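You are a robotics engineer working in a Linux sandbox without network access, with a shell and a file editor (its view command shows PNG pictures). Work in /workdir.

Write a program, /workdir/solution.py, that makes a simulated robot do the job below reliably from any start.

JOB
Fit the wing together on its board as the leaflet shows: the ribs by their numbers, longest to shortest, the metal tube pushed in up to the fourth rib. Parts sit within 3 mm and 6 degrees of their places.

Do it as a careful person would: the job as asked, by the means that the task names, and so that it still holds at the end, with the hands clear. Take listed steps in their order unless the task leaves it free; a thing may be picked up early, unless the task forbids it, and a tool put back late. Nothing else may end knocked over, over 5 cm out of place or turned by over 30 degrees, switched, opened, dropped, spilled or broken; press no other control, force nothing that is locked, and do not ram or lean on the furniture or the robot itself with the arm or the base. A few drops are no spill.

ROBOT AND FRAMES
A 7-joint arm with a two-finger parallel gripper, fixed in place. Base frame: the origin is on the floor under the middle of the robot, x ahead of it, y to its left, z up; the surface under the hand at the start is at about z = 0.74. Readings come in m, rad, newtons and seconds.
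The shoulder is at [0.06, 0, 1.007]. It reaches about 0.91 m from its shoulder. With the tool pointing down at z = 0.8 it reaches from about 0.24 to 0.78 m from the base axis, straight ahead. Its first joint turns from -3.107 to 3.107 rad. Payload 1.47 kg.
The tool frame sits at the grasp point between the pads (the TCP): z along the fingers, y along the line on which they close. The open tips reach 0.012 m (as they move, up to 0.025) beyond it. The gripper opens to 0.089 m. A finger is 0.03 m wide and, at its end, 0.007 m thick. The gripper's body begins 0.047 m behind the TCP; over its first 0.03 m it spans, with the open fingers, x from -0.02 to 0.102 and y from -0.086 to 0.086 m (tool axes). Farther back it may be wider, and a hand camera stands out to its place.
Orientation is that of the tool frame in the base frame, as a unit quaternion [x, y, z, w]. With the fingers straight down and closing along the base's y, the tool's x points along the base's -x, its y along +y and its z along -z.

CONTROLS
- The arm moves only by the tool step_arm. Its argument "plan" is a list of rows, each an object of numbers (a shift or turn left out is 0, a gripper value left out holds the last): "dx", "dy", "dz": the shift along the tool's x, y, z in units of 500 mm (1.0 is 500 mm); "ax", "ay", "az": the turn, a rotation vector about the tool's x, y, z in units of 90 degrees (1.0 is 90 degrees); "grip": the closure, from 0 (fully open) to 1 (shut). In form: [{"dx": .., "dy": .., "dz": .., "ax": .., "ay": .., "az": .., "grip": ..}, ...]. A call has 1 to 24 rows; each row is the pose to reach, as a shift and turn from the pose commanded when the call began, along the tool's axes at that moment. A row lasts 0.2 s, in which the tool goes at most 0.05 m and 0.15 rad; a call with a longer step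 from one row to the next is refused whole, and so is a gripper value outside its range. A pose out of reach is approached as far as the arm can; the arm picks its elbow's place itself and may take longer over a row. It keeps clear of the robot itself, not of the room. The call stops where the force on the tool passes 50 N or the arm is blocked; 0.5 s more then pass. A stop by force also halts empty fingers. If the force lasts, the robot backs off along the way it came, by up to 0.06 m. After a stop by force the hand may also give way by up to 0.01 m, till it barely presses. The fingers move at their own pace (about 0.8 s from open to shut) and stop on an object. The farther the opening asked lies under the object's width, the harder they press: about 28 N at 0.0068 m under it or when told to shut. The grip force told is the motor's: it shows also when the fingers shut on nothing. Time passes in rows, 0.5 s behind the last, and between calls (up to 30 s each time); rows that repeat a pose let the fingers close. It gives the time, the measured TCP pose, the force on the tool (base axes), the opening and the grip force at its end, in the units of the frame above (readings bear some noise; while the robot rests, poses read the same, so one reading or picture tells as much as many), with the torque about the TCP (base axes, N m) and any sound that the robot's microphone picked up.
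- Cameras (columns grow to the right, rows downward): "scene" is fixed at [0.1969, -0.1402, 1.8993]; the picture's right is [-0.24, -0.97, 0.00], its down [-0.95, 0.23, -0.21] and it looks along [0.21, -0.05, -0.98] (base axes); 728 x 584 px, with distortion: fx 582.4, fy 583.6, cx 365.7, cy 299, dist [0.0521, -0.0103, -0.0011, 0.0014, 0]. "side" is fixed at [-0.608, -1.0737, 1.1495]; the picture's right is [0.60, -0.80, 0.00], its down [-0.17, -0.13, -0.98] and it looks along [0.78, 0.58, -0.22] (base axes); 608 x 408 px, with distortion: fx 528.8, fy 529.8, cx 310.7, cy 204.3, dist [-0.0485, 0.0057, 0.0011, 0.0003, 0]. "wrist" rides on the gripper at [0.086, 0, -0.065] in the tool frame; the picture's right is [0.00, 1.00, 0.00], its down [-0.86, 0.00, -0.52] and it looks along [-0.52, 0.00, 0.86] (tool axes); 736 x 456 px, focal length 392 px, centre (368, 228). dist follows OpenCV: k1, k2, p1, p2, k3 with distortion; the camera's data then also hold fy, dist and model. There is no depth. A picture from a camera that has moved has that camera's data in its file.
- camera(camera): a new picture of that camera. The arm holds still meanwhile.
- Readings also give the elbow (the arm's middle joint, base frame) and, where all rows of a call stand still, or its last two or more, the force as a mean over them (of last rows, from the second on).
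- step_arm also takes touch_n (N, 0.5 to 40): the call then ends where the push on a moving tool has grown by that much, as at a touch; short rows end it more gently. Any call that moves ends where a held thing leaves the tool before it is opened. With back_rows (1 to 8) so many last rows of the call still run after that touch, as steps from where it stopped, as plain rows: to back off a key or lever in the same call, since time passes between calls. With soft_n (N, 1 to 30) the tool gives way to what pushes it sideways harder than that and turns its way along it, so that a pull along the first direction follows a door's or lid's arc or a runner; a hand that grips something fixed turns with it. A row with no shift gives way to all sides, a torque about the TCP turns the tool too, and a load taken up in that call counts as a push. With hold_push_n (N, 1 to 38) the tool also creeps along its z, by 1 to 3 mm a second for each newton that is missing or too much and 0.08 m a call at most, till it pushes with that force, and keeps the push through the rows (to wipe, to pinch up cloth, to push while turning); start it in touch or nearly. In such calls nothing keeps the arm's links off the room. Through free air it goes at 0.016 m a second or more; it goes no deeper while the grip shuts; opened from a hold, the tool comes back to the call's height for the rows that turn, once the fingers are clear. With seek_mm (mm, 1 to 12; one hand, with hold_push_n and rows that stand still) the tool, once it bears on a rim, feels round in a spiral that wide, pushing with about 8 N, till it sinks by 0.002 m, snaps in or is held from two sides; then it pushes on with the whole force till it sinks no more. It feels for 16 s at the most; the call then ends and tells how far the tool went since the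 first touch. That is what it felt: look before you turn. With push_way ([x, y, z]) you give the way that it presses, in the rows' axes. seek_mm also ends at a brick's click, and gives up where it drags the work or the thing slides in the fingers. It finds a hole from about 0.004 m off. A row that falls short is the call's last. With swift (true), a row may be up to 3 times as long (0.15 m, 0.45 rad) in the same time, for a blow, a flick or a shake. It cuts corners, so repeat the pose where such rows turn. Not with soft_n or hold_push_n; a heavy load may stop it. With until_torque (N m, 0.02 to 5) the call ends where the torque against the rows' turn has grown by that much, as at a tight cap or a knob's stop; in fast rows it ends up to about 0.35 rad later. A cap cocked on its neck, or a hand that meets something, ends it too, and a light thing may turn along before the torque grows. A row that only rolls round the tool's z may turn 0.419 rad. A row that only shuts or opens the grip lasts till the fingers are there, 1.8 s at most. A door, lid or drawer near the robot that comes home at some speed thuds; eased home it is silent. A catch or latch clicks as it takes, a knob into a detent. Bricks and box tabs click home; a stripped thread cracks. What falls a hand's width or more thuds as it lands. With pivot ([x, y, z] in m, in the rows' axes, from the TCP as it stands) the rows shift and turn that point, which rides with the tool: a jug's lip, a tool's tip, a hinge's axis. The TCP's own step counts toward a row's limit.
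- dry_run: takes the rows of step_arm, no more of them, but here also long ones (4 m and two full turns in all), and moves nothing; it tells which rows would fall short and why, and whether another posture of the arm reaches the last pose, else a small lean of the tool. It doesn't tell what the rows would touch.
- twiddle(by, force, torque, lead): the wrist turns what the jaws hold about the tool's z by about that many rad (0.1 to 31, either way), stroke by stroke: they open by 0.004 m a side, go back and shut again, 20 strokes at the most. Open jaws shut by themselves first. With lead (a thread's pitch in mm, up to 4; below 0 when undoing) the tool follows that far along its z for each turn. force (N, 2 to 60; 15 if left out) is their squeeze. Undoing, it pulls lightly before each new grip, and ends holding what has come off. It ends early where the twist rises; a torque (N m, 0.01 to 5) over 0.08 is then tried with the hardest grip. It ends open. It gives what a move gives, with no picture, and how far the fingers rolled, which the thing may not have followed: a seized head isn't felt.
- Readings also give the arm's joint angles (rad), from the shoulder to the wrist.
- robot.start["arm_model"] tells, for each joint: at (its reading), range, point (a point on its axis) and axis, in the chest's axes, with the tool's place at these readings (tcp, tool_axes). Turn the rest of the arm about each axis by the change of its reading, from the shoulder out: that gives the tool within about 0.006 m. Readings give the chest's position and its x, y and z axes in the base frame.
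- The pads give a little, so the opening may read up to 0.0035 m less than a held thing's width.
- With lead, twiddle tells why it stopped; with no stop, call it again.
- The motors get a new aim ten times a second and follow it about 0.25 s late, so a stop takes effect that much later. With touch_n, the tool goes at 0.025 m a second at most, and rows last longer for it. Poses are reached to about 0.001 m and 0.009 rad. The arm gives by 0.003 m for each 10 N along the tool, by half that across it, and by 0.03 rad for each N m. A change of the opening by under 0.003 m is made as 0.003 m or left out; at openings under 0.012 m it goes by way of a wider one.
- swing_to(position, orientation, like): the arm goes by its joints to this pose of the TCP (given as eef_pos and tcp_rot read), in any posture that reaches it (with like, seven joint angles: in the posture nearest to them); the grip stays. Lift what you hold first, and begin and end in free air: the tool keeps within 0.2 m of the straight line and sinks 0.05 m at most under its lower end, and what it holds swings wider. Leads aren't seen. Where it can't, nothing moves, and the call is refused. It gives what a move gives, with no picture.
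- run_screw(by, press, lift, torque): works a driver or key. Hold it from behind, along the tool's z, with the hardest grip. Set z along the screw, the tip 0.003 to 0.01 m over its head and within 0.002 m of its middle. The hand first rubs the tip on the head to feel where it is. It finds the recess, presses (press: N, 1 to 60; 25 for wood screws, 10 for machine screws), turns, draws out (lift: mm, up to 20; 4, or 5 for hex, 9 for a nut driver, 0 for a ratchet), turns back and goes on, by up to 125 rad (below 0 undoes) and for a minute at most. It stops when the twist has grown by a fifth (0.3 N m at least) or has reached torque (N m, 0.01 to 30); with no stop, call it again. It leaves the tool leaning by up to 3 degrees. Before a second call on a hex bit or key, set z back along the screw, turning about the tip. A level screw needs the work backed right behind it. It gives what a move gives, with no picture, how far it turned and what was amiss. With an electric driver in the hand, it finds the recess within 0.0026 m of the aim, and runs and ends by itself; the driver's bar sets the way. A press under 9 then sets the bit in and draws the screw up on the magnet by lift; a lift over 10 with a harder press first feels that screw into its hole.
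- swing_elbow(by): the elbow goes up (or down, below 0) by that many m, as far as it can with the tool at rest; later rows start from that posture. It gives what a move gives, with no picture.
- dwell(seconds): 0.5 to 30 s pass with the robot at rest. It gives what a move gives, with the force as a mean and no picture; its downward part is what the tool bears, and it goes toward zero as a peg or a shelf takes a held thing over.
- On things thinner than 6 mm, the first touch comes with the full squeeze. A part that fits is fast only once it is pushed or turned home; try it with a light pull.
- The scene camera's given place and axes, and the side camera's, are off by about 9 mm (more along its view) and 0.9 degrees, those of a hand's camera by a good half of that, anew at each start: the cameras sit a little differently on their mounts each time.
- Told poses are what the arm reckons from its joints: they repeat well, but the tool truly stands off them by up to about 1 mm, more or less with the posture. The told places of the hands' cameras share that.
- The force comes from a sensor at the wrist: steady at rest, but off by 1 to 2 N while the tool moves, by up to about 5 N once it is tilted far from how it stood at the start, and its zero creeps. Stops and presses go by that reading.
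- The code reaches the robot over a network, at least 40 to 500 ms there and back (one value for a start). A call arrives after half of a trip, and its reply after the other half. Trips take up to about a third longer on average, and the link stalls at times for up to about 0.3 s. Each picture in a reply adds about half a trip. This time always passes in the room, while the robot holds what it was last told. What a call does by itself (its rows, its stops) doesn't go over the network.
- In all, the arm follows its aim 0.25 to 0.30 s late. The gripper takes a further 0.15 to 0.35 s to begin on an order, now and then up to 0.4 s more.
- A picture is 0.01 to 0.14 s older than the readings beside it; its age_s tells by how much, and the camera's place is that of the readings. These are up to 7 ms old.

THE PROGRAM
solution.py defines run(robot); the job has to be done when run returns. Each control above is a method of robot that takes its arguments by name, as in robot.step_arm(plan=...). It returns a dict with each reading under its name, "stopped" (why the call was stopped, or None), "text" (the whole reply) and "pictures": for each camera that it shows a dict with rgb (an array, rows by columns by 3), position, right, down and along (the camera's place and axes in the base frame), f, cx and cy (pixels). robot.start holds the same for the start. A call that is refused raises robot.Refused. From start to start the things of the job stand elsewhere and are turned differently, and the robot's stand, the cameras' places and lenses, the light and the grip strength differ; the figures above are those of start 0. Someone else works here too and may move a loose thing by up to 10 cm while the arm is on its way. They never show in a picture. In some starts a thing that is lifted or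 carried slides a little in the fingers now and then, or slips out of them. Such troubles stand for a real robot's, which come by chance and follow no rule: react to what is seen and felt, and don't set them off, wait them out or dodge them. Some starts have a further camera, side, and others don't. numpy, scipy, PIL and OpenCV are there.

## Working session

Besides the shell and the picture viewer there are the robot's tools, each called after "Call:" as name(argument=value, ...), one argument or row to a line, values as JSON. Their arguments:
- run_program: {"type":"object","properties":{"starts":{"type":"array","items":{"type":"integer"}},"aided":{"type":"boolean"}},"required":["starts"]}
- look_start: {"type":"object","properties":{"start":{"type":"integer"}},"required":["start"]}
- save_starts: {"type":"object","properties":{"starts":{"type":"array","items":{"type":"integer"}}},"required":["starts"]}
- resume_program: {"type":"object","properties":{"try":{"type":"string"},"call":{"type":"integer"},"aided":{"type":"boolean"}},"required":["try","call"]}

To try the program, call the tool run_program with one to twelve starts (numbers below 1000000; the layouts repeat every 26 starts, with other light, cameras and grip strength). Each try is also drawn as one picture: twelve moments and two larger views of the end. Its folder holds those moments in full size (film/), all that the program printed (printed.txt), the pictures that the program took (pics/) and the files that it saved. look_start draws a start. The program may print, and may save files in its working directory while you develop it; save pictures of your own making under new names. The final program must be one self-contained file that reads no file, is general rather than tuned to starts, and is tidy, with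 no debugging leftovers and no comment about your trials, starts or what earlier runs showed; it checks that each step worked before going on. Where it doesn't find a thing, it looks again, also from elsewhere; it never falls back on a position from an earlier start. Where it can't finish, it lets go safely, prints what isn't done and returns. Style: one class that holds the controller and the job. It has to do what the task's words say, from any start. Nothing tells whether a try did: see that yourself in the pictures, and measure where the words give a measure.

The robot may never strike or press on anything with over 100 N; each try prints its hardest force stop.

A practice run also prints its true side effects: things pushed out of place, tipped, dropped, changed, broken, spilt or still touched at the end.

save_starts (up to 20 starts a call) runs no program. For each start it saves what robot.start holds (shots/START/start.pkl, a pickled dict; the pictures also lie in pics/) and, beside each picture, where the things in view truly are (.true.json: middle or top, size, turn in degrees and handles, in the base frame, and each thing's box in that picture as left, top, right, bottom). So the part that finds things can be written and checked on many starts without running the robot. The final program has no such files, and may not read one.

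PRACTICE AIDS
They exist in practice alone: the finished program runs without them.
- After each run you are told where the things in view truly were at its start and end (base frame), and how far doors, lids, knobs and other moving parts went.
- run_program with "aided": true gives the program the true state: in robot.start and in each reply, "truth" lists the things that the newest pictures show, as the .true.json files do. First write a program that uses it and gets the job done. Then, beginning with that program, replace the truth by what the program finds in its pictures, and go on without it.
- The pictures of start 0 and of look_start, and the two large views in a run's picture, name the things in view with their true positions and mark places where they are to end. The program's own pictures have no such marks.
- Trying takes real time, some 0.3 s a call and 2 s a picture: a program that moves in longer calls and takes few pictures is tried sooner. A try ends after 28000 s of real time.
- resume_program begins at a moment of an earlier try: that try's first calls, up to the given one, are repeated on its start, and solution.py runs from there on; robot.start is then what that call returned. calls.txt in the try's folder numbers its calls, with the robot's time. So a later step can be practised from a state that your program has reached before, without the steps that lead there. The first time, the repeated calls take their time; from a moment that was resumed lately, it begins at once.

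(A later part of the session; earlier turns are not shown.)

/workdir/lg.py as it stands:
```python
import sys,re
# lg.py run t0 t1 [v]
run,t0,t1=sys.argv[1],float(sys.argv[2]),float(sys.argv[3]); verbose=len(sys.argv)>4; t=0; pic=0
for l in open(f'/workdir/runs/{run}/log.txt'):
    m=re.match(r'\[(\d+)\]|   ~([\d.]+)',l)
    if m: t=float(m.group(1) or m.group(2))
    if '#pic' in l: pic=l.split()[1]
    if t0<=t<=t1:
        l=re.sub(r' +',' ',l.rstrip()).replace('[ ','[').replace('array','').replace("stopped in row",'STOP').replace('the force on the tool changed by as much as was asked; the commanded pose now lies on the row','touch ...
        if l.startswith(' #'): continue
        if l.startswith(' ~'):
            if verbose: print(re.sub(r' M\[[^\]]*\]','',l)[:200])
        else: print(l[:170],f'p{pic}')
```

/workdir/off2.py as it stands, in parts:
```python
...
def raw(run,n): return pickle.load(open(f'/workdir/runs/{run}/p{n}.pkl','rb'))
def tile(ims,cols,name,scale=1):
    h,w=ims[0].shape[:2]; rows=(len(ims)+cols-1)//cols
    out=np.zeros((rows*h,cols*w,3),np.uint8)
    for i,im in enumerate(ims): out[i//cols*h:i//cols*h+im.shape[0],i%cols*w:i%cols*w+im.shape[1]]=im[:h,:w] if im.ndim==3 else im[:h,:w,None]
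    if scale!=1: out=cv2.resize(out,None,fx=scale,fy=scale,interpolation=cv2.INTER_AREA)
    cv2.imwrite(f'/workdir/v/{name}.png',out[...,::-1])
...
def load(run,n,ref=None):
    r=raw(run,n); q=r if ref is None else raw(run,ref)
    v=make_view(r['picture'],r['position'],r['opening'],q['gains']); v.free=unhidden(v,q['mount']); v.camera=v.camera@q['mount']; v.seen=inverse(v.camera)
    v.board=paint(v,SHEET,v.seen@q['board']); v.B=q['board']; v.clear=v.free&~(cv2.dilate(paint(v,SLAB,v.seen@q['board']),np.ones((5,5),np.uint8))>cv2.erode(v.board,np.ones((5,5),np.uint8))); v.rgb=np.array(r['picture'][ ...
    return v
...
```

Call:
run_program(
  starts=[100,101,102,103,104,105,106,107,108,109,110,111],
)

```text
start 100: the program ran to its end; ended at 755 s after 528 calls; force stops 0; side effects: none; picture: runs/033_start100/film.png
truly, at the start (base frame, m): main spar middle [0.676, 0.201, 0.747], turned 47.0 degrees; rear spar middle [0.679, 0.087, 0.758], turned 46.0 degrees; leading edge middle [0.723, 0.043, 0.759], turned 46.0 degrees; trailing edge middle [0.752, 0.015, 0.756], turned 46.0 degrees; carbon spar middle [0.7, 0.065, 0.756], turned 46.0 degrees; joiner tube middle [0.781, -0.014, 0.756], turned 46.0 degrees; plywood rib middle [0.179, 0.606, 0.757], turned -45.0 degrees; plywood rib middle [0.234, 0.551, 0.757], turned -45.0 degrees; plywood rib middle [0.142, 0.643, 0.756], turned -45.0 degrees; plywood rib middle [0.271, 0.515, 0.756], turned -45.0 degrees; plywood rib middle [0.197, 0.588, 0.756], turned -45.0 degrees; plywood rib middle [0.16, 0.625, 0.755], turned -45.0 degrees; plywood rib middle [0.252, 0.533, 0.755], turned -45.0 degrees; plywood rib middle [0.215, 0.57, 0.754], turned -45.0 degrees; wing tip block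 middle [0.117, 0.44, 0.748], turned -110.0 degrees; rib rack middle [0.206, 0.579, 0.745], turned -45.0 degrees
truly, at the end (base frame, m): main spar middle [0.432, 0.296, 0.767], turned -45.0 degrees; rear spar middle [0.385, 0.248, 0.766], turned -42.0 degrees; leading edge middle [0.461, 0.328, 0.767], turned -47.0 degrees; trailing edge middle [0.353, 0.219, 0.764], turned -39.0 degrees; carbon spar middle [0.445, 0.311, 0.777], turned -45.0 degrees; joiner tube middle [0.336, 0.355, 0.772], turned -45.0 degrees; plywood rib middle [0.298, 0.38, 0.773], turned -45.0 degrees; plywood rib middle [0.33, 0.35, 0.773], turned -45.0 degrees; plywood rib middle [0.362, 0.32, 0.772], turned -45.0 degrees; plywood rib middle [0.394, 0.29, 0.772], turned -45.0 degrees; plywood rib middle [0.426, 0.26, 0.772], turned -45.0 degrees; plywood rib middle [0.458, 0.23, 0.771], turned -45.0 degrees; plywood rib middle [0.49, 0.2, 0.771], turned -45.0 degrees; plywood rib middle [0.522, 0.17, 0.77], turned -45.0 degrees; wing tip block middle [0.535, 0.158, 0.768], turned -45.0 degrees; building board middle [0.407, 0.265, 0.753], turned -45.0 degrees
The wing is assembled.

start 101: the program ran to its end; ended at 725 s after 513 calls; force stops 0; side effects: none; picture: runs/033_start101/film.png
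truly, at the start (base frame, m): main spar middle [0.649, 0.175, 0.759], turned 41.0 degrees; rear spar middle [0.67, 0.15, 0.758], turned 41.0 degrees; leading edge middle [0.711, 0.102, 0.759], turned 41.0 degrees; trailing edge middle [0.737, 0.072, 0.756], turned 41.0 degrees; carbon spar middle [0.69, 0.126, 0.756], turned 41.0 degrees; joiner tube middle [0.764, 0.041, 0.756], turned 41.0 degrees; plywood rib middle [0.124, 0.647, 0.757], turned -53.0 degrees; plywood rib middle [0.171, 0.584, 0.757], turned -53.0 degrees; plywood rib middle [0.092, 0.688, 0.756], turned -53.0 degrees; plywood rib middle [0.202, 0.543, 0.756], turned -53.0 degrees; plywood rib middle [0.139, 0.626, 0.756], turned -53.0 degrees; plywood rib middle [0.108, 0.667, 0.755], turned -53.0 degrees; plywood rib middle [0.186, 0.563, 0.755], turned -53.0 degrees; plywood rib middle [0.155, 0.605, 0.754], turned -53.0 degrees; wing tip block middle [0.013, 0.59, 0.748], turned 51.0 degrees; rib rack middle [0.147, 0.615, 0.745], turned -53.0 degrees
truly, at the end (base frame, m): main spar middle [0.432, 0.366, 0.767], turned -45.0 degrees; rear spar middle [0.384, 0.319, 0.766], turned -42.0 degrees; leading edge middle [0.461, 0.398, 0.767], turned -47.0 degrees; trailing edge middle [0.353, 0.29, 0.764], turned -39.0 degrees; carbon spar middle [0.446, 0.381, 0.777], turned -45.0 degrees; joiner tube middle [0.336, 0.425, 0.772], turned -45.0 degrees; plywood rib middle [0.298, 0.451, 0.773], turned -45.0 degrees; plywood rib middle [0.33, 0.421, 0.773], turned -45.0 degrees; plywood rib middle [0.362, 0.391, 0.772], turned -45.0 degrees; plywood rib middle [0.394, 0.361, 0.772], turned -45.0 degrees; plywood rib middle [0.426, 0.331, 0.772], turned -45.0 degrees; plywood rib middle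 [0.458, 0.301, 0.771], turned -45.0 degrees; plywood rib middle [0.49, 0.27, 0.771], turned -45.0 degrees; plywood rib middle [0.522, 0.24, 0.77], turned -45.0 degrees; wing tip block middle [0.535, 0.227, 0.768], turned -44.0 degrees; building board middle [0.407, 0.336, 0.753], turned -45.0 degrees
The wing is assembled.

start 102: the program ran to its end; ended at 854 s after 586 calls; force stops 0; side effects: none; picture: runs/033_start102/film.png
truly, at the start (base frame, m): main spar middle [0.388, -0.294, 0.758], turned 16.0 degrees; rear spar middle [0.427, -0.335, 0.758], turned 9.0 degrees; leading edge middle [0.436, -0.397, 0.759], turned 9.0 degrees; trailing edge middle [0.442, -0.437, 0.756], turned 9.0 degrees; carbon spar middle [0.431, -0.366, 0.756], turned 9.0 degrees; joiner tube middle [0.449, -0.477, 0.756], turned 9.0 degrees; plywood rib middle [0.435, 0.424, 0.757], turned -76.0 degrees; plywood rib middle [0.454, 0.349, 0.757], turned -76.0 degrees; plywood rib middle [0.422, 0.475, 0.756], turned -76.0 degrees; plywood rib middle [0.467, 0.298, 0.756], turned -76.0 degrees; plywood rib middle [0.441, 0.399, 0.756], turned -76.0 degrees; plywood rib middle [0.428, 0.45, 0.755], turned -76.0 degrees; plywood rib middle [0.46, 0.324, 0.755], turned -76.0 degrees; plywood rib middle [0.447, 0.374, 0.754], turned -76.0 degrees; wing tip block middle [0.285, 0.369, 0.748], turned -140.0 degrees; building board middle [0.425, 0.0, 0.753], turned -90.0 degrees
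truly, at the end (base frame, m): main spar middle [0.465, 0.003, 0.767], turned -90.0 degrees; rear spar middle [0.397, 0.003, 0.766], turned -87.0 degrees; leading edge middle [0.508, 0.005, 0.767], turned -92.0 degrees; trailing edge middle [0.354, 0.005, 0.764], turned -84.0 degrees; carbon spar middle [0.484, 0.004, 0.777], turned -90.0 degrees; joiner tube middle [0.438, 0.113, 0.772], turned -90.0 degrees; plywood rib middle [0.43, 0.158, 0.773], turned -90.0 degrees; plywood rib middle [0.431, 0.114, 0.773], turned -90.0 degrees; plywood rib middle [0.432, 0.07, 0.772], turned -90.0 degrees; plywood rib middle [0.433, 0.026, 0.772], turned -90.0 degrees; plywood rib middle [0.435, -0.018, 0.772], turned -90.0 degrees; plywood rib middle [0.436, -0.062, 0.771], turned -90.0 degrees; plywood rib middle [0.437, -0.106, 0.771], turned -90.0 degrees; plywood rib middle [0.438, -0.15, 0.77], turned -90.0 degrees; wing tip block middle [0.439, -0.167, 0.768], turned -90.0 degrees; building board middle [0.425, 0.0, 0.753], turned -90.0 degrees
rib 3: it slipped out of the fingers
The wing is assembled.

start 103: the program ran to its end; ended at 942 s after 535 calls; force stops 0; side effects: none; picture: runs/033_start103/film.png
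truly, at the start (base frame, m): main spar middle [0.664, 0.123, 0.759], turned 64.0 degrees; rear spar middle [0.693, 0.109, 0.758], turned 64.0 degrees; leading edge middle [0.749, 0.08, 0.759], turned 64.0 degrees; trailing edge middle [0.785, 0.063, 0.756], turned 64.0 degrees; carbon spar middle [0.72, 0.094, 0.756], turned 64.0 degrees; joiner tube middle [0.821, 0.045, 0.756], turned 64.0 degrees; plywood rib middle [0.223, 0.642, 0.757], turned -58.0 degrees; plywood rib middle [0.264, 0.577, 0.757], turned -58.0 degrees; plywood rib middle [0.195, 0.686, 0.756], turned -58.0 degrees; plywood rib middle [0.292, 0.533, 0.756], turned -58.0 degrees; plywood rib middle [0.236, 0.62, 0.756], turned -58.0 degrees; plywood rib middle [0.209, 0.664, 0.755], turned -58.0 degrees; plywood rib middle [0.278, 0.555, 0.755], turned -58.0 degrees; plywood rib middle [0.25, 0.598, 0.754], turned -58.0 degrees; wing tip block middle [0.129, 0.474, 0.748], turned -34.0 degrees; building board middle [0.442, 0.301, 0.753], turned -45.0 degrees
truly, at the end (base frame, m): main spar middle [0.468, 0.331, 0.767], turned -45.0 degrees; rear spar middle [0.42, 0.284, 0.766], turned -42.0 degrees; leading edge middle [0.497, 0.362, 0.767], turned -47.0 degrees; trailing edge middle [0.388, 0.254, 0.764], turned -39.0 degrees; carbon spar middle [0.481, 0.346, 0.777], turned -45.0 degrees; joiner tube middle [0.371, 0.39, 0.772], turned -45.0 degrees; plywood rib middle [0.333, 0.416, 0.773], turned -45.0 degrees; plywood rib middle [0.365, 0.386, 0.773], turned -45.0 degrees; plywood rib middle [0.397, 0.356, 0.772], turned -45.0 degrees; plywood rib middle [0.43, 0.325, 0.772], turned -45.0 degrees; plywood rib middle [0.461, 0.296, 0.772], turned -45.0 degrees; plywood rib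 middle [0.494, 0.265, 0.771], turned -45.0 degrees; plywood rib middle [0.525, 0.235, 0.771], turned -45.0 degrees; plywood rib middle [0.558, 0.205, 0.77], turned -45.0 degrees; wing tip block middle [0.57, 0.193, 0.768], turned -45.0 degrees; building board middle [0.442, 0.301, 0.753], turned -45.0 degrees
The wing is assembled.

start 104: the program ran to its end; ended at 827 s after 555 calls; force stops 0; side effects: none; picture: runs/033_start104/film.png
truly, at the start (base frame, m): main spar middle [0.426, -0.401, 0.759], turned 3.0 degrees; rear spar middle [0.482, -0.715, 0.746], turned -17.0 degrees; leading edge middle [0.43, -0.496, 0.759], turned 3.0 degrees; trailing edge middle [0.432, -0.536, 0.756], turned 3.0 degrees; carbon spar middle [0.428, -0.464, 0.756], turned 3.0 degrees; joiner tube middle [0.435, -0.577, 0.756], turned 3.0 degrees; plywood rib middle [0.458, 0.239, 0.757], turned -96.0 degrees; plywood rib middle [0.45, 0.162, 0.757], turned -96.0 degrees; plywood rib middle [0.463, 0.291, 0.756], turned -96.0 degrees; plywood rib middle [0.444, 0.11, 0.756], turned -96.0 degrees; plywood rib middle [0.455, 0.213, 0.756], turned -96.0 degrees; plywood rib middle [0.461, 0.265, 0.755], turned -96.0 degrees; plywood rib middle [0.447, 0.136, 0.755], turned -96.0 degrees; plywood rib middle [0.453, 0.187, 0.754], turned -96.0 degrees; wing tip block middle [0.308, 0.217, 0.748], turned 139.0 degrees; rib rack middle [0.454, 0.2, 0.745], turned -96.0 degrees
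truly, at the end (base frame, m): main spar middle [0.465, -0.147, 0.767], turned -90.0 degrees; rear spar middle [0.397, -0.147, 0.766], turned -87.0 degrees; leading edge middle [0.508, -0.145, 0.767], turned -92.0 degrees; trailing edge middle [0.354, -0.146, 0.764], turned -84.0 degrees; carbon spar middle [0.485, -0.146, 0.777], turned -90.0 degrees; joiner tube middle [0.438, -0.037, 0.772], turned -90.0 degrees; plywood rib middle [0.43, 0.008, 0.773], turned -90.0 degrees; plywood rib middle [0.431, -0.036, 0.773], turned -90.0 degrees; plywood rib middle [0.433, -0.079, 0.772], turned -90.0 degrees; plywood rib middle [0.434, -0.124, 0.772], turned -90.0 degrees; plywood rib middle [0.435, -0.167, 0.772], turned -90.0 degrees; plywood rib middle [0.436, -0.211, 0.771], turned -90.0 degrees; plywood rib middle [0.438, -0.255, 0.771], turned -90.0 degrees; plywood rib middle [0.439, -0.299, 0.77], turned -90.0 degrees; wing tip block middle [0.439, -0.316, 0.768], turned -90.0 degrees; building board middle [0.425, -0.15, 0.753], turned -90.0 degrees
rear spar: it slipped out of the fingers
The wing is assembled.

start 105: the program ran to its end; ended at 884 s after 561 calls; force stops 0; side effects: none; picture: runs/033_start105/film.png
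truly, at the start (base frame, m): main spar middle [0.515, -0.296, 0.759], turned 1.0 degrees; rear spar middle [0.526, -0.335, 0.758], turned -5.0 degrees; leading edge middle [0.519, -0.397, 0.759], turned -5.0 degrees; trailing edge middle [0.516, -0.437, 0.756], turned -5.0 degrees; carbon spar middle [0.522, -0.365, 0.756], turned -5.0 degrees; joiner tube middle [0.512, -0.478, 0.756], turned -5.0 degrees; plywood rib middle [0.505, 0.432, 0.757], turned -97.0 degrees; plywood rib middle [0.496, 0.355, 0.757], turned -97.0 degrees; plywood rib middle [0.511, 0.484, 0.756], turned -97.0 degrees; plywood rib middle [0.489, 0.303, 0.756], turned -97.0 degrees; plywood rib middle [0.502, 0.407, 0.756], turned -97.0 degrees; plywood rib middle [0.508, 0.458, 0.755], turned -97.0 degrees; plywood rib middle [0.492, 0.329, 0.755], turned -97.0 degrees; plywood rib middle [0.499, 0.381, 0.754], turned -97.0 degrees; wing tip block middle [0.336, 0.447, 0.748], turned -15.0 degrees; building board middle [0.425, 0.0, 0.753], turned -90.0 degrees
truly, at the end (base frame, m): main spar middle [0.515, -0.296, 0.759], turned 1.0 degrees; rear spar middle [0.526, -0.335, 0.758], turned -5.0 degrees; leading edge middle [0.519, -0.397, 0.759], turned -5.0 degrees; trailing edge middle [0.516, -0.437, 0.756], turned -5.0 degrees; carbon spar middle [0.522, -0.365, 0.756], turned -5.0 degrees; joiner tube middle [0.512, -0.478, 0.756], turned -5.0 degrees; plywood rib middle [0.505, 0.432, 0.757], turned -97.0 degrees; plywood rib middle [0.496, 0.355, 0.757], turned -97.0 degrees; plywood rib middle [0.511, 0.484, 0.756], turned -97.0 degrees; plywood rib middle [0.489, 0.303, 0.756], turned -97.0 degrees; plywood rib middle [0.502, 0.407, 0.756], turned -97.0 degrees; plywood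 rib middle [0.508, 0.458, 0.755], turned -97.0 degrees; plywood rib middle [0.492, 0.329, 0.755], turned -97.0 degrees; plywood rib middle [0.499, 0.381, 0.754], turned -97.0 degrees; wing tip block middle [0.336, 0.447, 0.748], turned -15.0 degrees
main spar: the board is nowhere to be seen
main spar: the board is nowhere to be seen
main spar: the board is nowhere to be seen
main spar: the board is nowhere to be seen
main spar: the board is nowhere to be seen
main spar: the board is nowhere to be seen
main spar: the board is nowhere to be seen
main spar: the board is nowhere to be seen
main spar: the board is nowhere to be seen
main spar: the board is nowhere to be seen
main spar: the board is nowhere to be seen
main spar: the board is nowhere to be seen
main spar: the board is nowhere to be seen
main spar: the board is nowhere to be seen
Stopped: the main spar could not be fitted.
Not done: main spar, rear spar, leading edge, trailing edge, rib 1, rib 2, rib 3, rib 4, rib 5, rib 6, rib 7, rib 8, carbon spar, tip block, tube

start 106: the program ran to its end; ended at 1318 s after 751 calls; force stops 0; side effects: none; picture: runs/033_start106/film.png
truly, at the start (base frame, m): main spar middle [0.63, 0.248, 0.759], turned 46.0 degrees; rear spar middle [0.653, 0.225, 0.758], turned 46.0 degrees; leading edge middle [0.701, 0.009, 0.747], turned -136.0 degrees; trailing edge middle [0.726, 0.153, 0.756], turned 46.0 degrees; carbon spar middle [0.675, 0.203, 0.756], turned 46.0 degrees; joiner tube middle [0.756, 0.125, 0.756], turned 46.0 degrees; plywood rib middle [0.058, 0.679, 0.757], turned -27.0 degrees; plywood rib middle [0.127, 0.643, 0.757], turned -27.0 degrees; plywood rib middle [0.011, 0.702, 0.756], turned -27.0 degrees; plywood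 rib middle [0.174, 0.62, 0.756], turned -27.0 degrees; plywood rib middle [0.081, 0.667, 0.756], turned -27.0 degrees; plywood rib middle [0.034, 0.69, 0.755], turned -27.0 degrees; plywood rib middle [0.15, 0.632, 0.755], turned -27.0 degrees; plywood rib middle [0.104, 0.655, 0.754], turned -27.0 degrees; wing tip block middle [0.039, 0.52, 0.748], turned -117.0 degrees; building board middle [0.371, 0.371, 0.753], turned -45.0 degrees
truly, at the end (base frame, m): main spar middle [0.397, 0.402, 0.767], turned -45.0 degrees; rear spar middle [0.349, 0.354, 0.766], turned -42.0 degrees; leading edge middle [0.426, 0.433, 0.767], turned -47.0 degrees; trailing edge middle [0.318, 0.325, 0.764], turned -39.0 degrees; carbon spar middle [0.41, 0.418, 0.777], turned -45.0 degrees; joiner tube middle [0.3, 0.461, 0.772], turned 135.0 degrees; plywood rib middle [0.262, 0.487, 0.773], turned -45.0 degrees; plywood rib middle [0.295, 0.456, 0.773], turned -45.0 degrees; plywood rib middle [0.327, 0.426, 0.772], turned -45.0 degrees; plywood rib middle [0.359, 0.396, 0.772], turned -45.0 degrees; plywood rib middle [0.391, 0.366, 0.772], turned -45.0 degrees; plywood rib middle [0.423, 0.336, 0.771], turned -45.0 degrees; plywood rib middle [0.455, 0.306, 0.771], turned -45.0 degrees; plywood rib middle [0.487, 0.276, 0.77], turned -45.0 degrees; wing tip block middle [0.499, 0.263, 0.768], turned -45.0 degrees; building board middle [0.371, 0.371, 0.753], turned -45.0 degrees
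rib 6: it slipped out of the fingers
trailing edge: it has left its place
tube: it does not go through the holes
tube: the fingers did not get round it
The wing is assembled.

start 107: the program ran to its end; ended at 1278 s after 821 calls; force stops 0; side effects: none; picture: runs/033_start107/film.png
truly, at the start (base frame, m): main spar middle [0.596, 0.234, 0.759], turned 50.0 degrees; rear spar middle [0.774, -0.032, 0.746], turned -148.0 degrees; leading edge middle [0.669, 0.172, 0.759], turned 50.0 degrees; trailing edge middle [0.7, 0.147, 0.756], turned 50.0 degrees; carbon spar middle [0.644, 0.193, 0.756], turned 50.0 degrees; joiner tube middle [0.731, 0.121, 0.756], turned 50.0 degrees; plywood rib middle [0.152, 0.721, 0.757], turned -68.0 degrees; plywood rib middle [0.181, 0.649, 0.757], turned -68.0 degrees; plywood rib middle [0.133, 0.77, 0.756], turned -68.0 degrees; plywood rib middle [0.2, 0.601, 0.756], turned -68.0 degrees; plywood rib middle [0.162, 0.697, 0.756], turned -68.0 degrees; plywood rib middle [0.143, 0.745, 0.755], turned -68.0 degrees; plywood rib middle [0.191, 0.625, 0.755], turned -68.0 degrees; plywood rib middle [0.171, 0.673, 0.754], turned -68.0 degrees; wing tip block middle [0.09, 0.497, 0.748], turned 163.0 degrees; rib rack middle [0.167, 0.685, 0.745], turned -68.0 degrees
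truly, at the end (base frame, m): main spar middle [0.404, 0.411, 0.767], turned -45.0 degrees; rear spar middle [0.356, 0.363, 0.766], turned -42.0 degrees; leading edge middle [0.433, 0.441, 0.767], turned -47.0 degrees; trailing edge middle [0.318, 0.327, 0.769], turned 140.0 degrees; carbon spar middle [0.644, 0.193, 0.756], turned 50.0 degrees; joiner tube middle [0.731, 0.121, 0.756], turned 50.0 degrees; plywood rib middle [0.269, 0.496, 0.773], turned -45.0 degrees; plywood rib middle [0.301, 0.466, 0.773], turned -45.0 degrees; plywood rib middle [0.333, 0.435, 0.772], turned -45.0 degrees; plywood rib middle [0.365, 0.405, 0.772], turned -45.0 degrees; plywood rib middle [0.397, 0.375, 0.772], turned -45.0 degrees; plywood rib middle [0.429, 0.345, 0.771], turned -45.0 degrees; plywood rib middle [0.461, 0.314, 0.771], turned -45.0 degrees; plywood rib middle [0.493, 0.284, 0.77], turned -45.0 degrees; wing tip block middle [0.09, 0.497, 0.748], turned 163.0 degrees; building board middle [0.378, 0.38, 0.753], turned -45.0 degrees
trailing edge: it has left its place
trailing edge: it does not sit in its place
trailing edge: the fingers did not get round it
trailing edge: it does not sit in its place
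trailing edge: the fingers did not get round it
trailing edge: the fingers did not get round it
trailing edge: the fingers did not get round it
trailing edge: the fingers did not get round it
trailing edge: the fingers did not get round it
trailing edge: the fingers did not get round it
trailing edge: the fingers did not get round it
trailing edge: the fingers did not get round it
trailing edge: the fingers did not get round it
trailing edge: the fingers did not get round it
trailing edge: it does not sit in its place
Stopped: the trailing edge could not be fitted.
Not done: trailing edge, carbon spar, tip block, tube

start 108: the program ran to its end; ended at 825 s after 534 calls; force stops 0; side effects: none; picture: runs/033_start108/film.png
truly, at the start (base frame, m): main spar middle [0.661, 0.213, 0.759], turned 48.0 degrees; rear spar middle [0.685, 0.192, 0.758], turned 48.0 degrees; leading edge middle [0.731, 0.149, 0.759], turned 48.0 degrees; trailing edge middle [0.761, 0.123, 0.756], turned 48.0 degrees; carbon spar middle [0.707, 0.17, 0.756], turned 48.0 degrees; joiner tube middle [0.792, 0.096, 0.756], turned 48.0 degrees; plywood rib middle [0.17, 0.645, 0.757], turned -28.0 degrees; plywood rib middle [0.239, 0.608, 0.757], turned -28.0 degrees; plywood rib middle [0.124, 0.67, 0.756], turned -28.0 degrees; plywood rib middle [0.285, 0.584, 0.756], turned -28.0 degrees; plywood rib middle [0.193, 0.633, 0.756], turned -28.0 degrees; plywood rib middle [0.147, 0.658, 0.755], turned -28.0 degrees; plywood rib middle [0.262, 0.596, 0.755], turned -28.0 degrees; plywood rib middle [0.216, 0.621, 0.754], turned -28.0 degrees; wing tip block middle [0.02, 0.763, 0.748], turned 153.0 degrees; rib rack middle [0.205, 0.627, 0.745], turned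 -28.0 degrees
truly, at the end (base frame, m): main spar middle [0.432, 0.366, 0.767], turned -45.0 degrees; rear spar middle [0.384, 0.319, 0.766], turned -42.0 degrees; leading edge middle [0.462, 0.398, 0.767], turned -47.0 degrees; trailing edge middle [0.354, 0.289, 0.764], turned -39.0 degrees; carbon spar middle [0.445, 0.382, 0.777], turned -45.0 degrees; joiner tube middle [0.336, 0.425, 0.772], turned -45.0 degrees; plywood rib middle [0.298, 0.451, 0.773], turned -45.0 degrees; plywood rib middle [0.33, 0.421, 0.773], turned -45.0 degrees; plywood rib middle [0.362, 0.39, 0.772], turned -45.0 degrees; plywood rib middle [0.394, 0.361, 0.772], turned -45.0 degrees; plywood rib middle [0.426, 0.331, 0.772], turned -45.0 degrees; plywood rib middle [0.458, 0.3, 0.771], turned -45.0 degrees; plywood rib middle [0.49, 0.27, 0.771], turned -45.0 degrees; plywood rib middle [0.522, 0.24, 0.77], turned -45.0 degrees; wing tip block middle [0.534, 0.227, 0.768], turned -44.0 degrees; building board middle [0.407, 0.336, 0.753], turned -45.0 degrees
The wing is assembled.

start 109: the program ran to its end; ended at 772 s after 536 calls; force stops 0; side effects: none; picture: runs/033_start109/film.png
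truly, at the start (base frame, m): main spar middle [0.686, 0.154, 0.759], turned 48.0 degrees; rear spar middle [0.759, 0.173, 0.758], turned 48.0 degrees; leading edge middle [0.756, 0.09, 0.759], turned 48.0 degrees; trailing edge middle [0.786, 0.063, 0.756], turned 48.0 degrees; carbon spar middle [0.732, 0.111, 0.756], turned 48.0 degrees; joiner tube middle [0.816, 0.036, 0.756], turned 48.0 degrees; plywood rib middle [0.224, 0.66, 0.757], turned -63.0 degrees; plywood rib middle [0.259, 0.59, 0.757], turned -63.0 degrees; plywood rib middle [0.2, 0.707, 0.756], turned -63.0 degrees; plywood rib middle [0.282, 0.544, 0.756], turned -63.0 degrees; plywood rib middle [0.235, 0.637, 0.756], turned -63.0 degrees; plywood rib middle [0.212, 0.683, 0.755], turned -63.0 degrees; plywood rib middle [0.27, 0.567, 0.755], turned -63.0 degrees; plywood rib middle [0.247, 0.614, 0.754], turned -63.0 degrees; wing tip block middle [0.199, 0.39, 0.748], turned -136.0 degrees; building board middle [0.477, 0.336, 0.753], turned -45.0 degrees
truly, at the end (base frame, m): main spar middle [0.503, 0.367, 0.767], turned -45.0 degrees; rear spar middle [0.455, 0.319, 0.766], turned -42.0 degrees; leading edge middle [0.533, 0.398, 0.767], turned -47.0 degrees; trailing edge middle [0.424, 0.289, 0.764], turned -39.0 degrees; carbon spar middle [0.517, 0.381, 0.777], turned -45.0 degrees; joiner tube middle [0.407, 0.425, 0.772], turned -45.0 degrees; plywood rib middle [0.369, 0.452, 0.773], turned -45.0 degrees; plywood rib middle [0.4, 0.421, 0.773], turned -45.0 degrees; plywood rib middle [0.433, 0.391, 0.772], turned -45.0 degrees; plywood rib middle [0.465, 0.361, 0.772], turned -45.0 degrees; plywood rib middle [0.497, 0.331, 0.772], turned -45.0 degrees; plywood rib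 middle [0.529, 0.3, 0.771], turned -45.0 degrees; plywood rib middle [0.561, 0.27, 0.771], turned -45.0 degrees; plywood rib middle [0.593, 0.24, 0.77], turned -45.0 degrees; wing tip block middle [0.605, 0.228, 0.768], turned -45.0 degrees; building board middle [0.477, 0.336, 0.753], turned -45.0 degrees
The wing is assembled.

start 110: the program ran to its end; ended at 909 s after 561 calls; force stops 0; side effects: none; picture: runs/033_start110/film.png
truly, at the start (base frame, m): main spar middle [0.5, -0.25, 0.759], turned -2.0 degrees; rear spar middle [0.499, -0.282, 0.758], turned -2.0 degrees; leading edge middle [0.495, -0.345, 0.759], turned -2.0 degrees; trailing edge middle [0.494, -0.385, 0.756], turned -2.0 degrees; carbon spar middle [0.497, -0.313, 0.756], turned -2.0 degrees; joiner tube middle [0.493, -0.426, 0.756], turned -2.0 degrees; plywood rib middle [0.445, 0.392, 0.757], turned -111.0 degrees; plywood rib middle [0.417, 0.319, 0.757], turned -111.0 degrees; plywood rib middle [0.463, 0.441, 0.756], turned -111.0 degrees; plywood rib middle [0.398, 0.271, 0.756], turned -111.0 degrees; plywood rib middle [0.435, 0.368, 0.756], turned -111.0 degrees; plywood rib middle [0.454, 0.416, 0.755], turned -111.0 degrees; plywood rib middle [0.408, 0.295, 0.755], turned -111.0 degrees; plywood rib middle [0.426, 0.343, 0.754], turned -111.0 degrees; wing tip block middle [0.489, 0.568, 0.748], turned 84.0 degrees; building board middle [0.425, 0.0, 0.753], turned -90.0 degrees
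truly, at the end (base frame, m): main spar middle [0.5, -0.25, 0.759], turned -2.0 degrees; rear spar middle [0.499, -0.282, 0.758], turned -2.0 degrees; leading edge middle [0.495, -0.345, 0.759], turned -2.0 degrees; trailing edge middle [0.494, -0.385, 0.756], turned -2.0 degrees; carbon spar middle [0.497, -0.313, 0.756], turned -2.0 degrees; joiner tube middle [0.493, -0.426, 0.756], turned -2.0 degrees; plywood rib middle [0.445, 0.392, 0.757], turned -111.0 degrees; plywood rib middle [0.417, 0.319, 0.757], turned -111.0 degrees; plywood rib middle [0.463, 0.441, 0.756], turned -111.0 degrees; plywood rib middle [0.398, 0.271, 0.756], turned -111.0 degrees; plywood rib middle [0.435, 0.368, 0.756], turned -111.0 degrees; plywood rib middle [0.454, 0.416, 0.755], turned -111.0 degrees; plywood rib middle [0.408, 0.295, 0.755], turned -111.0 degrees; plywood rib middle [0.426, 0.343, 0.754], turned -111.0 degrees; wing tip block middle [0.489, 0.568, 0.748], turned 84.0 degrees
main spar: the board is nowhere to be seen
main spar: the board is nowhere to be seen
main spar: the board is nowhere to be seen
main spar: the board is nowhere to be seen
main spar: the board is nowhere to be seen
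main spar: the board is nowhere to be seen
main spar: the board is nowhere to be seen
main spar: the board is nowhere to be seen
main spar: the board is nowhere to be seen
main spar: the board is nowhere to be seen
main spar: the board is nowhere to be seen
main spar: the board is nowhere to be seen
main spar: the board is nowhere to be seen
main spar: the board is nowhere to be seen
Stopped: the main spar could not be fitted.
Not done: main spar, rear spar, leading edge, trailing edge, rib 1, rib 2, rib 3, rib 4, rib 5, rib 6, rib 7, rib 8, carbon spar, tip block, tube

start 111: the program ran to its end; ended at 1001 s after 573 calls; force stops 0; side effects: none; picture: runs/033_start111/film.png
truly, at the start (base frame, m): main spar middle [0.641, 0.243, 0.747], turned 43.0 degrees; rear spar middle [0.597, 0.113, 0.758], turned 47.0 degrees; leading edge middle [0.643, 0.07, 0.759], turned 47.0 degrees; trailing edge middle [0.672, 0.043, 0.756], turned 47.0 degrees; carbon spar middle [0.619, 0.092, 0.756], turned 47.0 degrees; joiner tube middle [0.702, 0.015, 0.756], turned 47.0 degrees; plywood rib middle [0.106, 0.657, 0.757], turned -39.0 degrees; plywood rib middle [0.166, 0.608, 0.757], turned -39.0 degrees; plywood rib middle [0.066, 0.69, 0.756], turned -39.0 degrees; plywood rib middle [0.207, 0.575, 0.756], turned -39.0 degrees; plywood rib middle [0.126, 0.64, 0.756], turned -39.0 degrees; plywood rib middle [0.086, 0.673, 0.755], turned -39.0 degrees; plywood rib middle [0.187, 0.591, 0.755], turned -39.0 degrees; plywood rib middle [0.146, 0.624, 0.754], turned -39.0 degrees; wing tip block middle [-0.073, 0.636, 0.748], turned 42.0 degrees; building board middle [0.336, 0.336, 0.753], turned -45.0 degrees
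truly, at the end (base frame, m): main spar middle [0.361, 0.366, 0.767], turned -45.0 degrees; rear spar middle [0.314, 0.319, 0.766], turned -42.0 degrees; leading edge middle [0.391, 0.398, 0.767], turned -47.0 degrees; trailing edge middle [0.282, 0.289, 0.764], turned -39.0 degrees; carbon spar middle [0.374, 0.382, 0.777], turned -45.0 degrees; joiner tube middle [0.264, 0.425, 0.772], turned -45.0 degrees; plywood rib middle [0.227, 0.451, 0.773], turned -45.0 degrees; plywood rib middle [0.259, 0.421, 0.773], turned -45.0 degrees; plywood rib middle [0.291, 0.391, 0.772], turned -45.0 degrees; plywood rib middle [0.323, 0.36, 0.772], turned -45.0 degrees; plywood rib middle [0.355, 0.33, 0.772], turned -45.0 degrees; plywood rib middle [0.387, 0.3, 0.771], turned -45.0 degrees; plywood rib middle [0.419, 0.27, 0.771], turned -45.0 degrees; plywood rib middle [0.451, 0.24, 0.77], turned -45.0 degrees; wing tip block middle [0.464, 0.228, 0.768], turned -45.0 degrees; building board middle [0.336, 0.336, 0.753], turned -45.0 degrees
main spar: the fingers did not get round it
The wing is assembled.
```

```bash
cd /workdir; cat off2.py | head -70; ls runs/033_start105 | head -20; ls runs/033_start105/pics | head; python - <<'EOF'
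import pickle, numpy as np
for s in (105,110):
    for n in (1,2,3,10):
        d=pickle.load(open(f'/workdir/runs/033_start{s}/p{n}.pkl','rb'))
        r=np.asarray(d['picture']['rgb']).astype(float)
        print(s,n,r.mean((0,1)).round(1),r.std((0,1)).round(1),r.max(),d['gains'])
EOF
```

```text
import pickle,numpy as np,cv2,time,glob,os,json
np.set_printoptions(suppress=True, linewidth=220, precision=2)
exec(''.join(open(f'/workdir/src/{n}.py').read() for n in ('a_geometry','b_vision','c_find')))
def raw(run,n): return pickle.load(open(f'/workdir/runs/{run}/p{n}.pkl','rb'))
def tile(ims,cols,name,scale=1):
    h,w=ims[0].shape[:2]; rows=(len(ims)+cols-1)//cols
    out=np.zeros((rows*h,cols*w,3),np.uint8)
    for i,im in enumerate(ims): out[i//cols*h:i//cols*h+im.shape[0],i%cols*w:i%cols*w+im.shape[1]]=im[:h,:w] if im.ndim==3 else im[:h,:w,None]
    if scale!=1: out=cv2.resize(out,None,fx=scale,fy=scale,interpolation=cv2.INTER_AREA)
    cv2.imwrite(f'/workdir/v/{name}.png',out[...,::-1])
def pics(run,ns,name,cols=2,scale=1):
    ims=[]
    for n in ns:
        im=np.array(raw(run,n)['picture']['rgb']).copy(); cv2.putText(im,str(n),(10,30),0,1,(255,0,0),2); ims.append(im)
    tile(ims,cols,name,scale)
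PARTS=make_parts(); SHEET=prism(box_outline(235,.1),0,-210,210,50)
SLAB=prism([(-117.5,-20),(117.5,-20),(117.5,0),(-117.5,0)],0,-210,210,50)
STARTS=[0,1,4,5,8,13,20,21,22,24,32,16]
def load(run,n,ref=None):
    r=raw(run,n); q=r if ref is None else raw(run,ref)
    v=make_view(r['picture'],r['position'],r['opening'],q['gains']); v.free=unhidden(v,q['mount']); v.camera=v.camera@q['mount']; v.seen=inverse(v.camera)
    v.board=paint(v,SHEET,v.seen@q['board']); v.B=q['board']; v.clear=v.free&~(cv2.dilate(paint(v,SLAB,v.seen@q['board']),np.ones((5,5),np.uint8))>cv2.erode(v.board,np.ones((5,5),np.uint8))); v.rgb=np.array(r['picture']['rgb']); v.raw=r; [setattr(p,'fitted',f) for p,(_,_,f) in zip(PARTS,r['parts'])]; v.wing,v.wood=wing_masks(v,PARTS,q['board']); v.name=f'{run[4:]}/{n}'
    return v
def truths(run,ns):
    out={}
    for n in ns:
        for t in raw(run,n)['truth'] or []:
            name={'joiner tube':'tube','wing tip block':'tip block'}.get(t['name'],t['name']); yaw=np.radians(t['yaw'])
            if name=='plywood rib': name='rib %d'%round((156-t['size'][1]*1000)/6+1); yaw+=np.pi/2
            if name=='tip block': yaw+=np.pi/2
            h=[p.height for p in PARTS if p.name==name]
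            out[name]=pose(t['centre'][0]*1000,t['centre'][1]*1000,t['centre'][2]*1000-(h[0]/2 if h else 0),yaw)
    return out
LINES=plan_lines(); JIG=joined(jig_blocks(PARTS))
RIM=prism([(-210,-117.5),(210,-117.5),(210,117.5),(-210,117.5)],2,-0.01,0,5)
def picno(run,pat):
    out=[];n=0
    for l in open(f'/workdir/runs/{run}/log.txt'):
        if '#pic' in l: n=int(l.split()[1])
        if pat in l: out.append(n)
    return out
def builder(run,n):
    exec(open('/workdir/src/d_robot.py').read(),globals())
    r=raw(run,n); d=WingBuilder.__new__(WingBuilder); d.parts=make_parts(); d.board=d.bench=r['board']; d.rack=r.get('rack'); d.rest_z=r.get('rest_z',752); d.note=lambda *a:None
    for p,(_,at,f) in zip(d.parts,r['parts']): p.pose,p.fitted=at,f
    d.jig=JIG; d.sheet=RIM; d.lines=LINES
    return d,[p for p in d.parts if not p.fitted][0]
calls.txt
film
film.png
log.txt
p1.pkl
p10.pkl
p100.pkl
p101.pkl
p102.pkl
p103.pkl
p104.pkl
p105.pkl
p106.pkl
p107.pkl
p108.pkl
p109.pkl
p11.pkl
p110.pkl
p111.pkl
p112.pkl
000_scene.json
000_scene.png
000_side.json
000_side.png
000_wrist.json
000_wrist.png
002_wrist.json
002_wrist.png
009_wrist.json
009_wrist.png
105 1 [6.1 6.4 6.6] [0.9 0.9 0.9] 10.0 None
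105 2 [6.3 6.7 6.8] [0.9 0.9 0.9] 10.0 None
105 3 [6.2 6.6 6.7] [0.9 0.9 0.9] 11.0 None
105 10 [6.3 6.7 6.9] [0.9 0.9 0.9] 11.0 None
110 1 [5.5 5.7 5.6] [0.9 0.9 0.9] 10.0 None
110 2 [5.5 5.8 5.6] [0.9 0.9 0.9] 9.0 None
110 3 [5.2 5.5 5.3] [0.9 0.9 0.9] 9.0 None
110 10 [5.2 5.5 5.3] [0.9 0.9 0.9] 9.0 None
```

View /workdir/runs/033_start105/film.png

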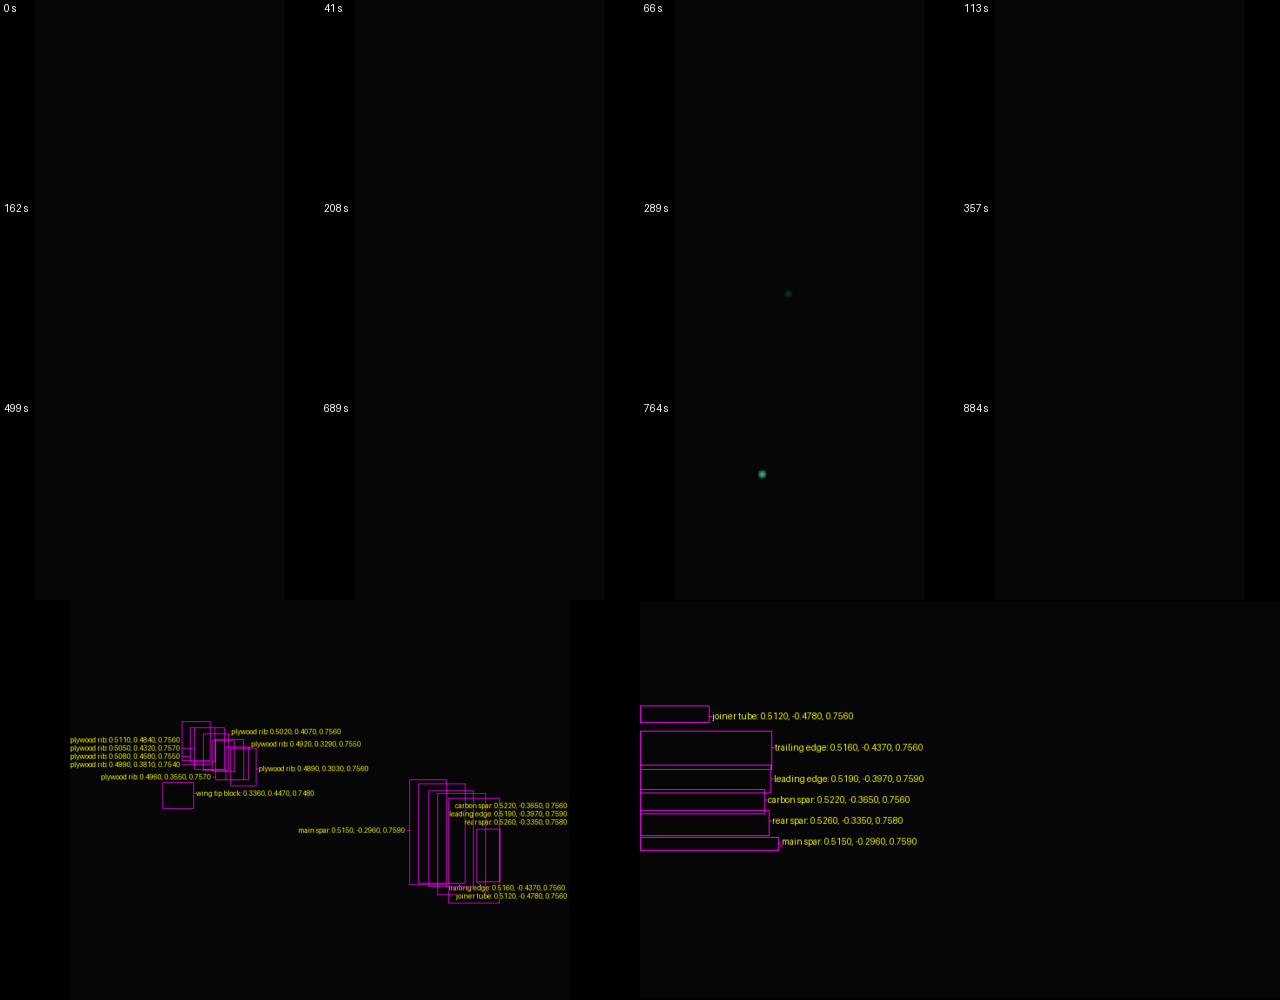

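```bash
cd /workdir && python - <<'EOF'
from off2 import *
ims=[]
for s in (105,110):
    run=f'033_start{s}'
    n=len(glob.glob(f'runs/{run}/p*.pkl'))
    groups={}
    for k in range(1,n+1):
        r=raw(run,k); groups.setdefault(tuple((r['position']/5).round()),[]).append(np.asarray(r['picture']['rgb']).astype(np.float32))
    for key,g in sorted(groups.items(),key=lambda kv:-len(kv[1]))[:3]:
        m=np.mean([x-x.mean((0,1)) for x in g],0); b=cv2.GaussianBlur(m,(0,0),3)
        print(s,len(g),'std of mean',m.std().round(3),'expected',(0.9/np.sqrt(len(g))).round(3),'blurred',b.std().round(4))
        ims.append(np.clip(128+b*400,0,255).astype(np.uint8))
tile(ims,3,'a',0.6)
EOF
python lg.py 033_start107 0 1300 | grep -v -e '^   ' | awk 'length<200' | sed -n 1,400p | grep -n -e 'trailing' -e TROUBLE -e inspected -e identified -e lowered | head -90
```

```text
105 14 std of mean 0.462 expected 0.241 blurred 0.4131
105 14 std of mean 0.465 expected 0.241 blurred 0.4171
105 14 std of mean 0.478 expected 0.241 blurred 0.4312
110 14 std of mean 0.258 expected 0.241 blurred 0.1173
110 14 std of mean 0.288 expected 0.241 blurred 0.1594
110 14 std of mean 0.257 expected 0.241 blurred 0.1135
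9:[95] lowered [-0.1 -0.6 0.2 2.1 0.3 0.4] p13
11:[105] inspected main spar [0. 0.3 -0.1 0. 0.1 0.2] 283 0.3 p14
19:[149] lowered [0.6 0.2 -0.2 1. -1.6 0.9] p18
21:[159] inspected rear spar [-0. 0.2 0.1 0. 0.9 -2.1] 265 0.6 p19
29:[200] lowered [-0.1 -0. -0. 2.8 -0.4 -3. ] p24
31:[210] inspected leading edge [0. -0.3 -0.1 -0. -2.2 2.8] 258 0.9 p25
32:[210] ===== trailing edge p25
34:[226] measured trailing edge 0 [699.7 146.4 751.6] ypr[50.2 0.1 0. ] 0.89 True p27
39:[254] lowered [-0.5 0.1 -1.3 1.9 -2.4 1.2] p30
41:[263] inspected trailing edge [0. -0.1 -0.3 0. -1. -0.1] 231 0.5 p31
55:[307] lowered [0.3 -0.7 0.1 1. 0.9 1.9] p36
57:[316] inspected rib 1 [0. 0.1 1.2 0. 0.1 -0.6] 136 1.2 p37
63:[340] lowered [0.6 -0.5 -0.3 0.6 0.6 0.7] p39
65:[349] inspected rib 2 [0. 0. 1. 0. 3.4 -1. ] 110 1.2 p40
71:[376] lowered [0. -0.1 -0. -3.2 2.7 -6.3] p42
73:[384] inspected rib 3 [0. 0.1 0.7 -0. -0. 2.7] 108 0.7 p43
79:[409] lowered [1. -0.2 -0.2 -0.6 -1.6 1.7] p45
81:[417] inspected rib 4 [0. 0.2 0.1 -0. 6.9 1. ] 116 0.6 p46
87:[444] lowered [0.5 -0.2 0.6 -0.1 2.8 0.1] p48
89:[452] inspected rib 5 [0. 0.2 -0.1 -0. 0.4 1.5] 117 0.3 p49
95:[481] lowered [0.3 0. -0.4 1.4 -2.3 1.4] p51
97:[489] inspected rib 6 [0. 0.1 0.2 -0. 1.2 1.8] 110 0.3 p52
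103:[512] lowered [0.3 -0.3 -9. 1.2 2.6 -0.3] p54
104:[517] lowered [0.7 -0. -1.9 4.4 10.5 -0.3] p54
106:[526] inspected rib 7 [-0. -0.3 0.7 -0. -8.2 0.1] 116 1.2 p55
112:[553] lowered [0.2 0.3 -0.8 4.6 -0.4 3.5] p57
114:[561] inspected rib 8 [-0. -0.4 0.5 -0. -0.4 -1.4] 122 0.7 p58
117:[567] inspected leading edge [0. -0.2 0. -0. -2.4 2.7] 228 0.8 p59
118:[567] ===== trailing edge p59
120:[573] inspected trailing edge [-0. -0.2 7. 0. -5.3 -3.6] 24 8.0 p60
122:[577] inspected trailing edge [0. -0.1 8.7 -0. -11.8 0.1] 42 10.7 p61
123:[577] ===== trailing edge p61
125:[596] identified trailing edge 0 [313.1 318.6 762.7] ypr[141.9 -0.4 -0.3] 0.73 p64
130:[623] lowered [0.2 0. -3.9 0. -1.9 -2.7] p66
131:[628] lowered [-0. -0.2 -3.7 0. -1.9 -2.7] p66
132:[632] lowered [0.4 -0.6 -4.2 0.5 -6.3 -2.7] p66
133:[637] lowered [-0. -0.3 -2.9 0.7 -0. -2.7] p66
134:[642] lowered [-0.5 -0.1 -3. 0.7 -0. -2.7] p66
135:[646] lowered [0.7 -0.3 -4.8 -0.1 -8.2 -2.7] p66
136:[651] lowered [-0.2 -0.2 -4.4 -3.6 5.8 -0.2] p66
137:[655] lowered [0.2 -0.4 -5.2 -2.7 -9.4 -2.7] p66
138:[660] lowered [0.1 -0.1 -2.1 -3.8 -0.5 -2.7] p66
140:[670] inspected trailing edge [-0. 0.3 4. -0. 0.9 -0.1] 214 4.1 p67
142:[674] inspected trailing edge [-0. 0.2 3.9 -0. 0.3 0.3] 235 4.0 p68
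143:[674] TROUBLE trailing edge it does not sit in its place p68
144:[677] ===== trailing edge p68
146:[696] identified trailing edge 0 [317.5 325.3 764.2] ypr[-39.4 0. -0.2] 0.72 p71
149:[712] TROUBLE trailing edge the fingers did not get round it p72
150:[715] ===== trailing edge p72
152:[735] identified trailing edge 0 [323.7 333.7 763.6] ypr[-39.6 0. -0.4] 0.73 p75
157:[757] lowered [1.5 0.5 -8.6 1.5 -0.1 5. ] p77
158:[761] lowered [1.7 -0. -8.5 1.5 -0.1 5. ] p77
159:[764] lowered [1.5 0.4 -8.5 2.2 -0.2 -3.9] p77
160:[768] lowered [1.4 0.2 -8.5 2.2 -0.2 -3.9] p77
161:[772] lowered [1. 0.5 -8.8 2. -0.1 -1.3] p77
162:[775] lowered [1.6 0.1 -8.5 2.2 -0.2 -3.9] p77
163:[779] lowered [1.7 0.4 -8.6 2.2 -0.2 -3.9] p77
164:[782] lowered [1.7 0.4 -8.9 2.2 -0.2 -3.9] p77
165:[786] lowered [1.4 0. -8.5 2.2 -0.2 -3.9] p77
167:[796] inspected trailing edge [-0. -0. 5.8 -0. -5.5 -0.6] 139 6.7 p78
169:[801] inspected trailing edge [0. -0.1 5.8 -0. -6.1 -0. ] 140 6.8 p79
170:[801] TROUBLE trailing edge it does not sit in its place p79
171:[804] ===== trailing edge p79
173:[823] identified trailing edge 0 [319. 327. 764.4] ypr[140.3 0.1 -0. ] 0.71 p82
176:[837] TROUBLE trailing edge the fingers did not get round it p83
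177:[841] ===== trailing edge p83
179:[861] identified trailing edge 0 [311.8 317.4 764.2] ypr[-39.9 0.2 -0.3] 0.72 p86
182:[877] TROUBLE trailing edge the fingers did not get round it p87
183:[880] ===== trailing edge p87
185:[900] identified trailing edge 0 [311.5 316.9 763.9] ypr[-39.9 0.2 -0.2] 0.62 p90
188:[915] TROUBLE trailing edge the fingers did not get round it p91
189:[918] ===== trailing edge p91
191:[940] identified trailing edge 0 [311. 316.2 763.6] ypr[-40. 0.2 -0.2] 0.51 p94
194:[955] TROUBLE trailing edge the fingers did not get round it p95
195:[958] ===== trailing edge p95
197:[978] identified trailing edge 0 [310.6 315.5 763.5] ypr[-39.9 0.3 -0.2] 0.52 p98
200:[993] TROUBLE trailing edge the fingers did not get round it p99
201:[996] ===== trailing edge p99
203:[1016] identified trailing edge 0 [309.7 315.5 763.6] ypr[-39.8 0.1 0.2] 0.67 p102
206:[1031] TROUBLE trailing edge the fingers did not get round it p103
207:[1034] ===== trailing edge p103
209:[1054] identified trailing edge 0 [309.5 314.7 763.5] ypr[-39.7 0.1 0.1] 0.64 p106
212:[1068] TROUBLE trailing edge the fingers did not get round it p107
213:[1071] ===== trailing edge p107
215:[1092] identified trailing edge 0 [309. 314.1 763.1] ypr[-39.6 0.2 0.7] 0.67 p110
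218:[1107] TROUBLE trailing edge the fingers did not get round it p111
219:[1110] ===== trailing edge p111
221:[1130] identified trailing edge 0 [308.6 313.8 763.3] ypr[-39.4 0.1 0.3] 0.74 p114
224:[1144] TROUBLE trailing edge the fingers did not get round it p115
225:[1147] ===== trailing edge p115
```

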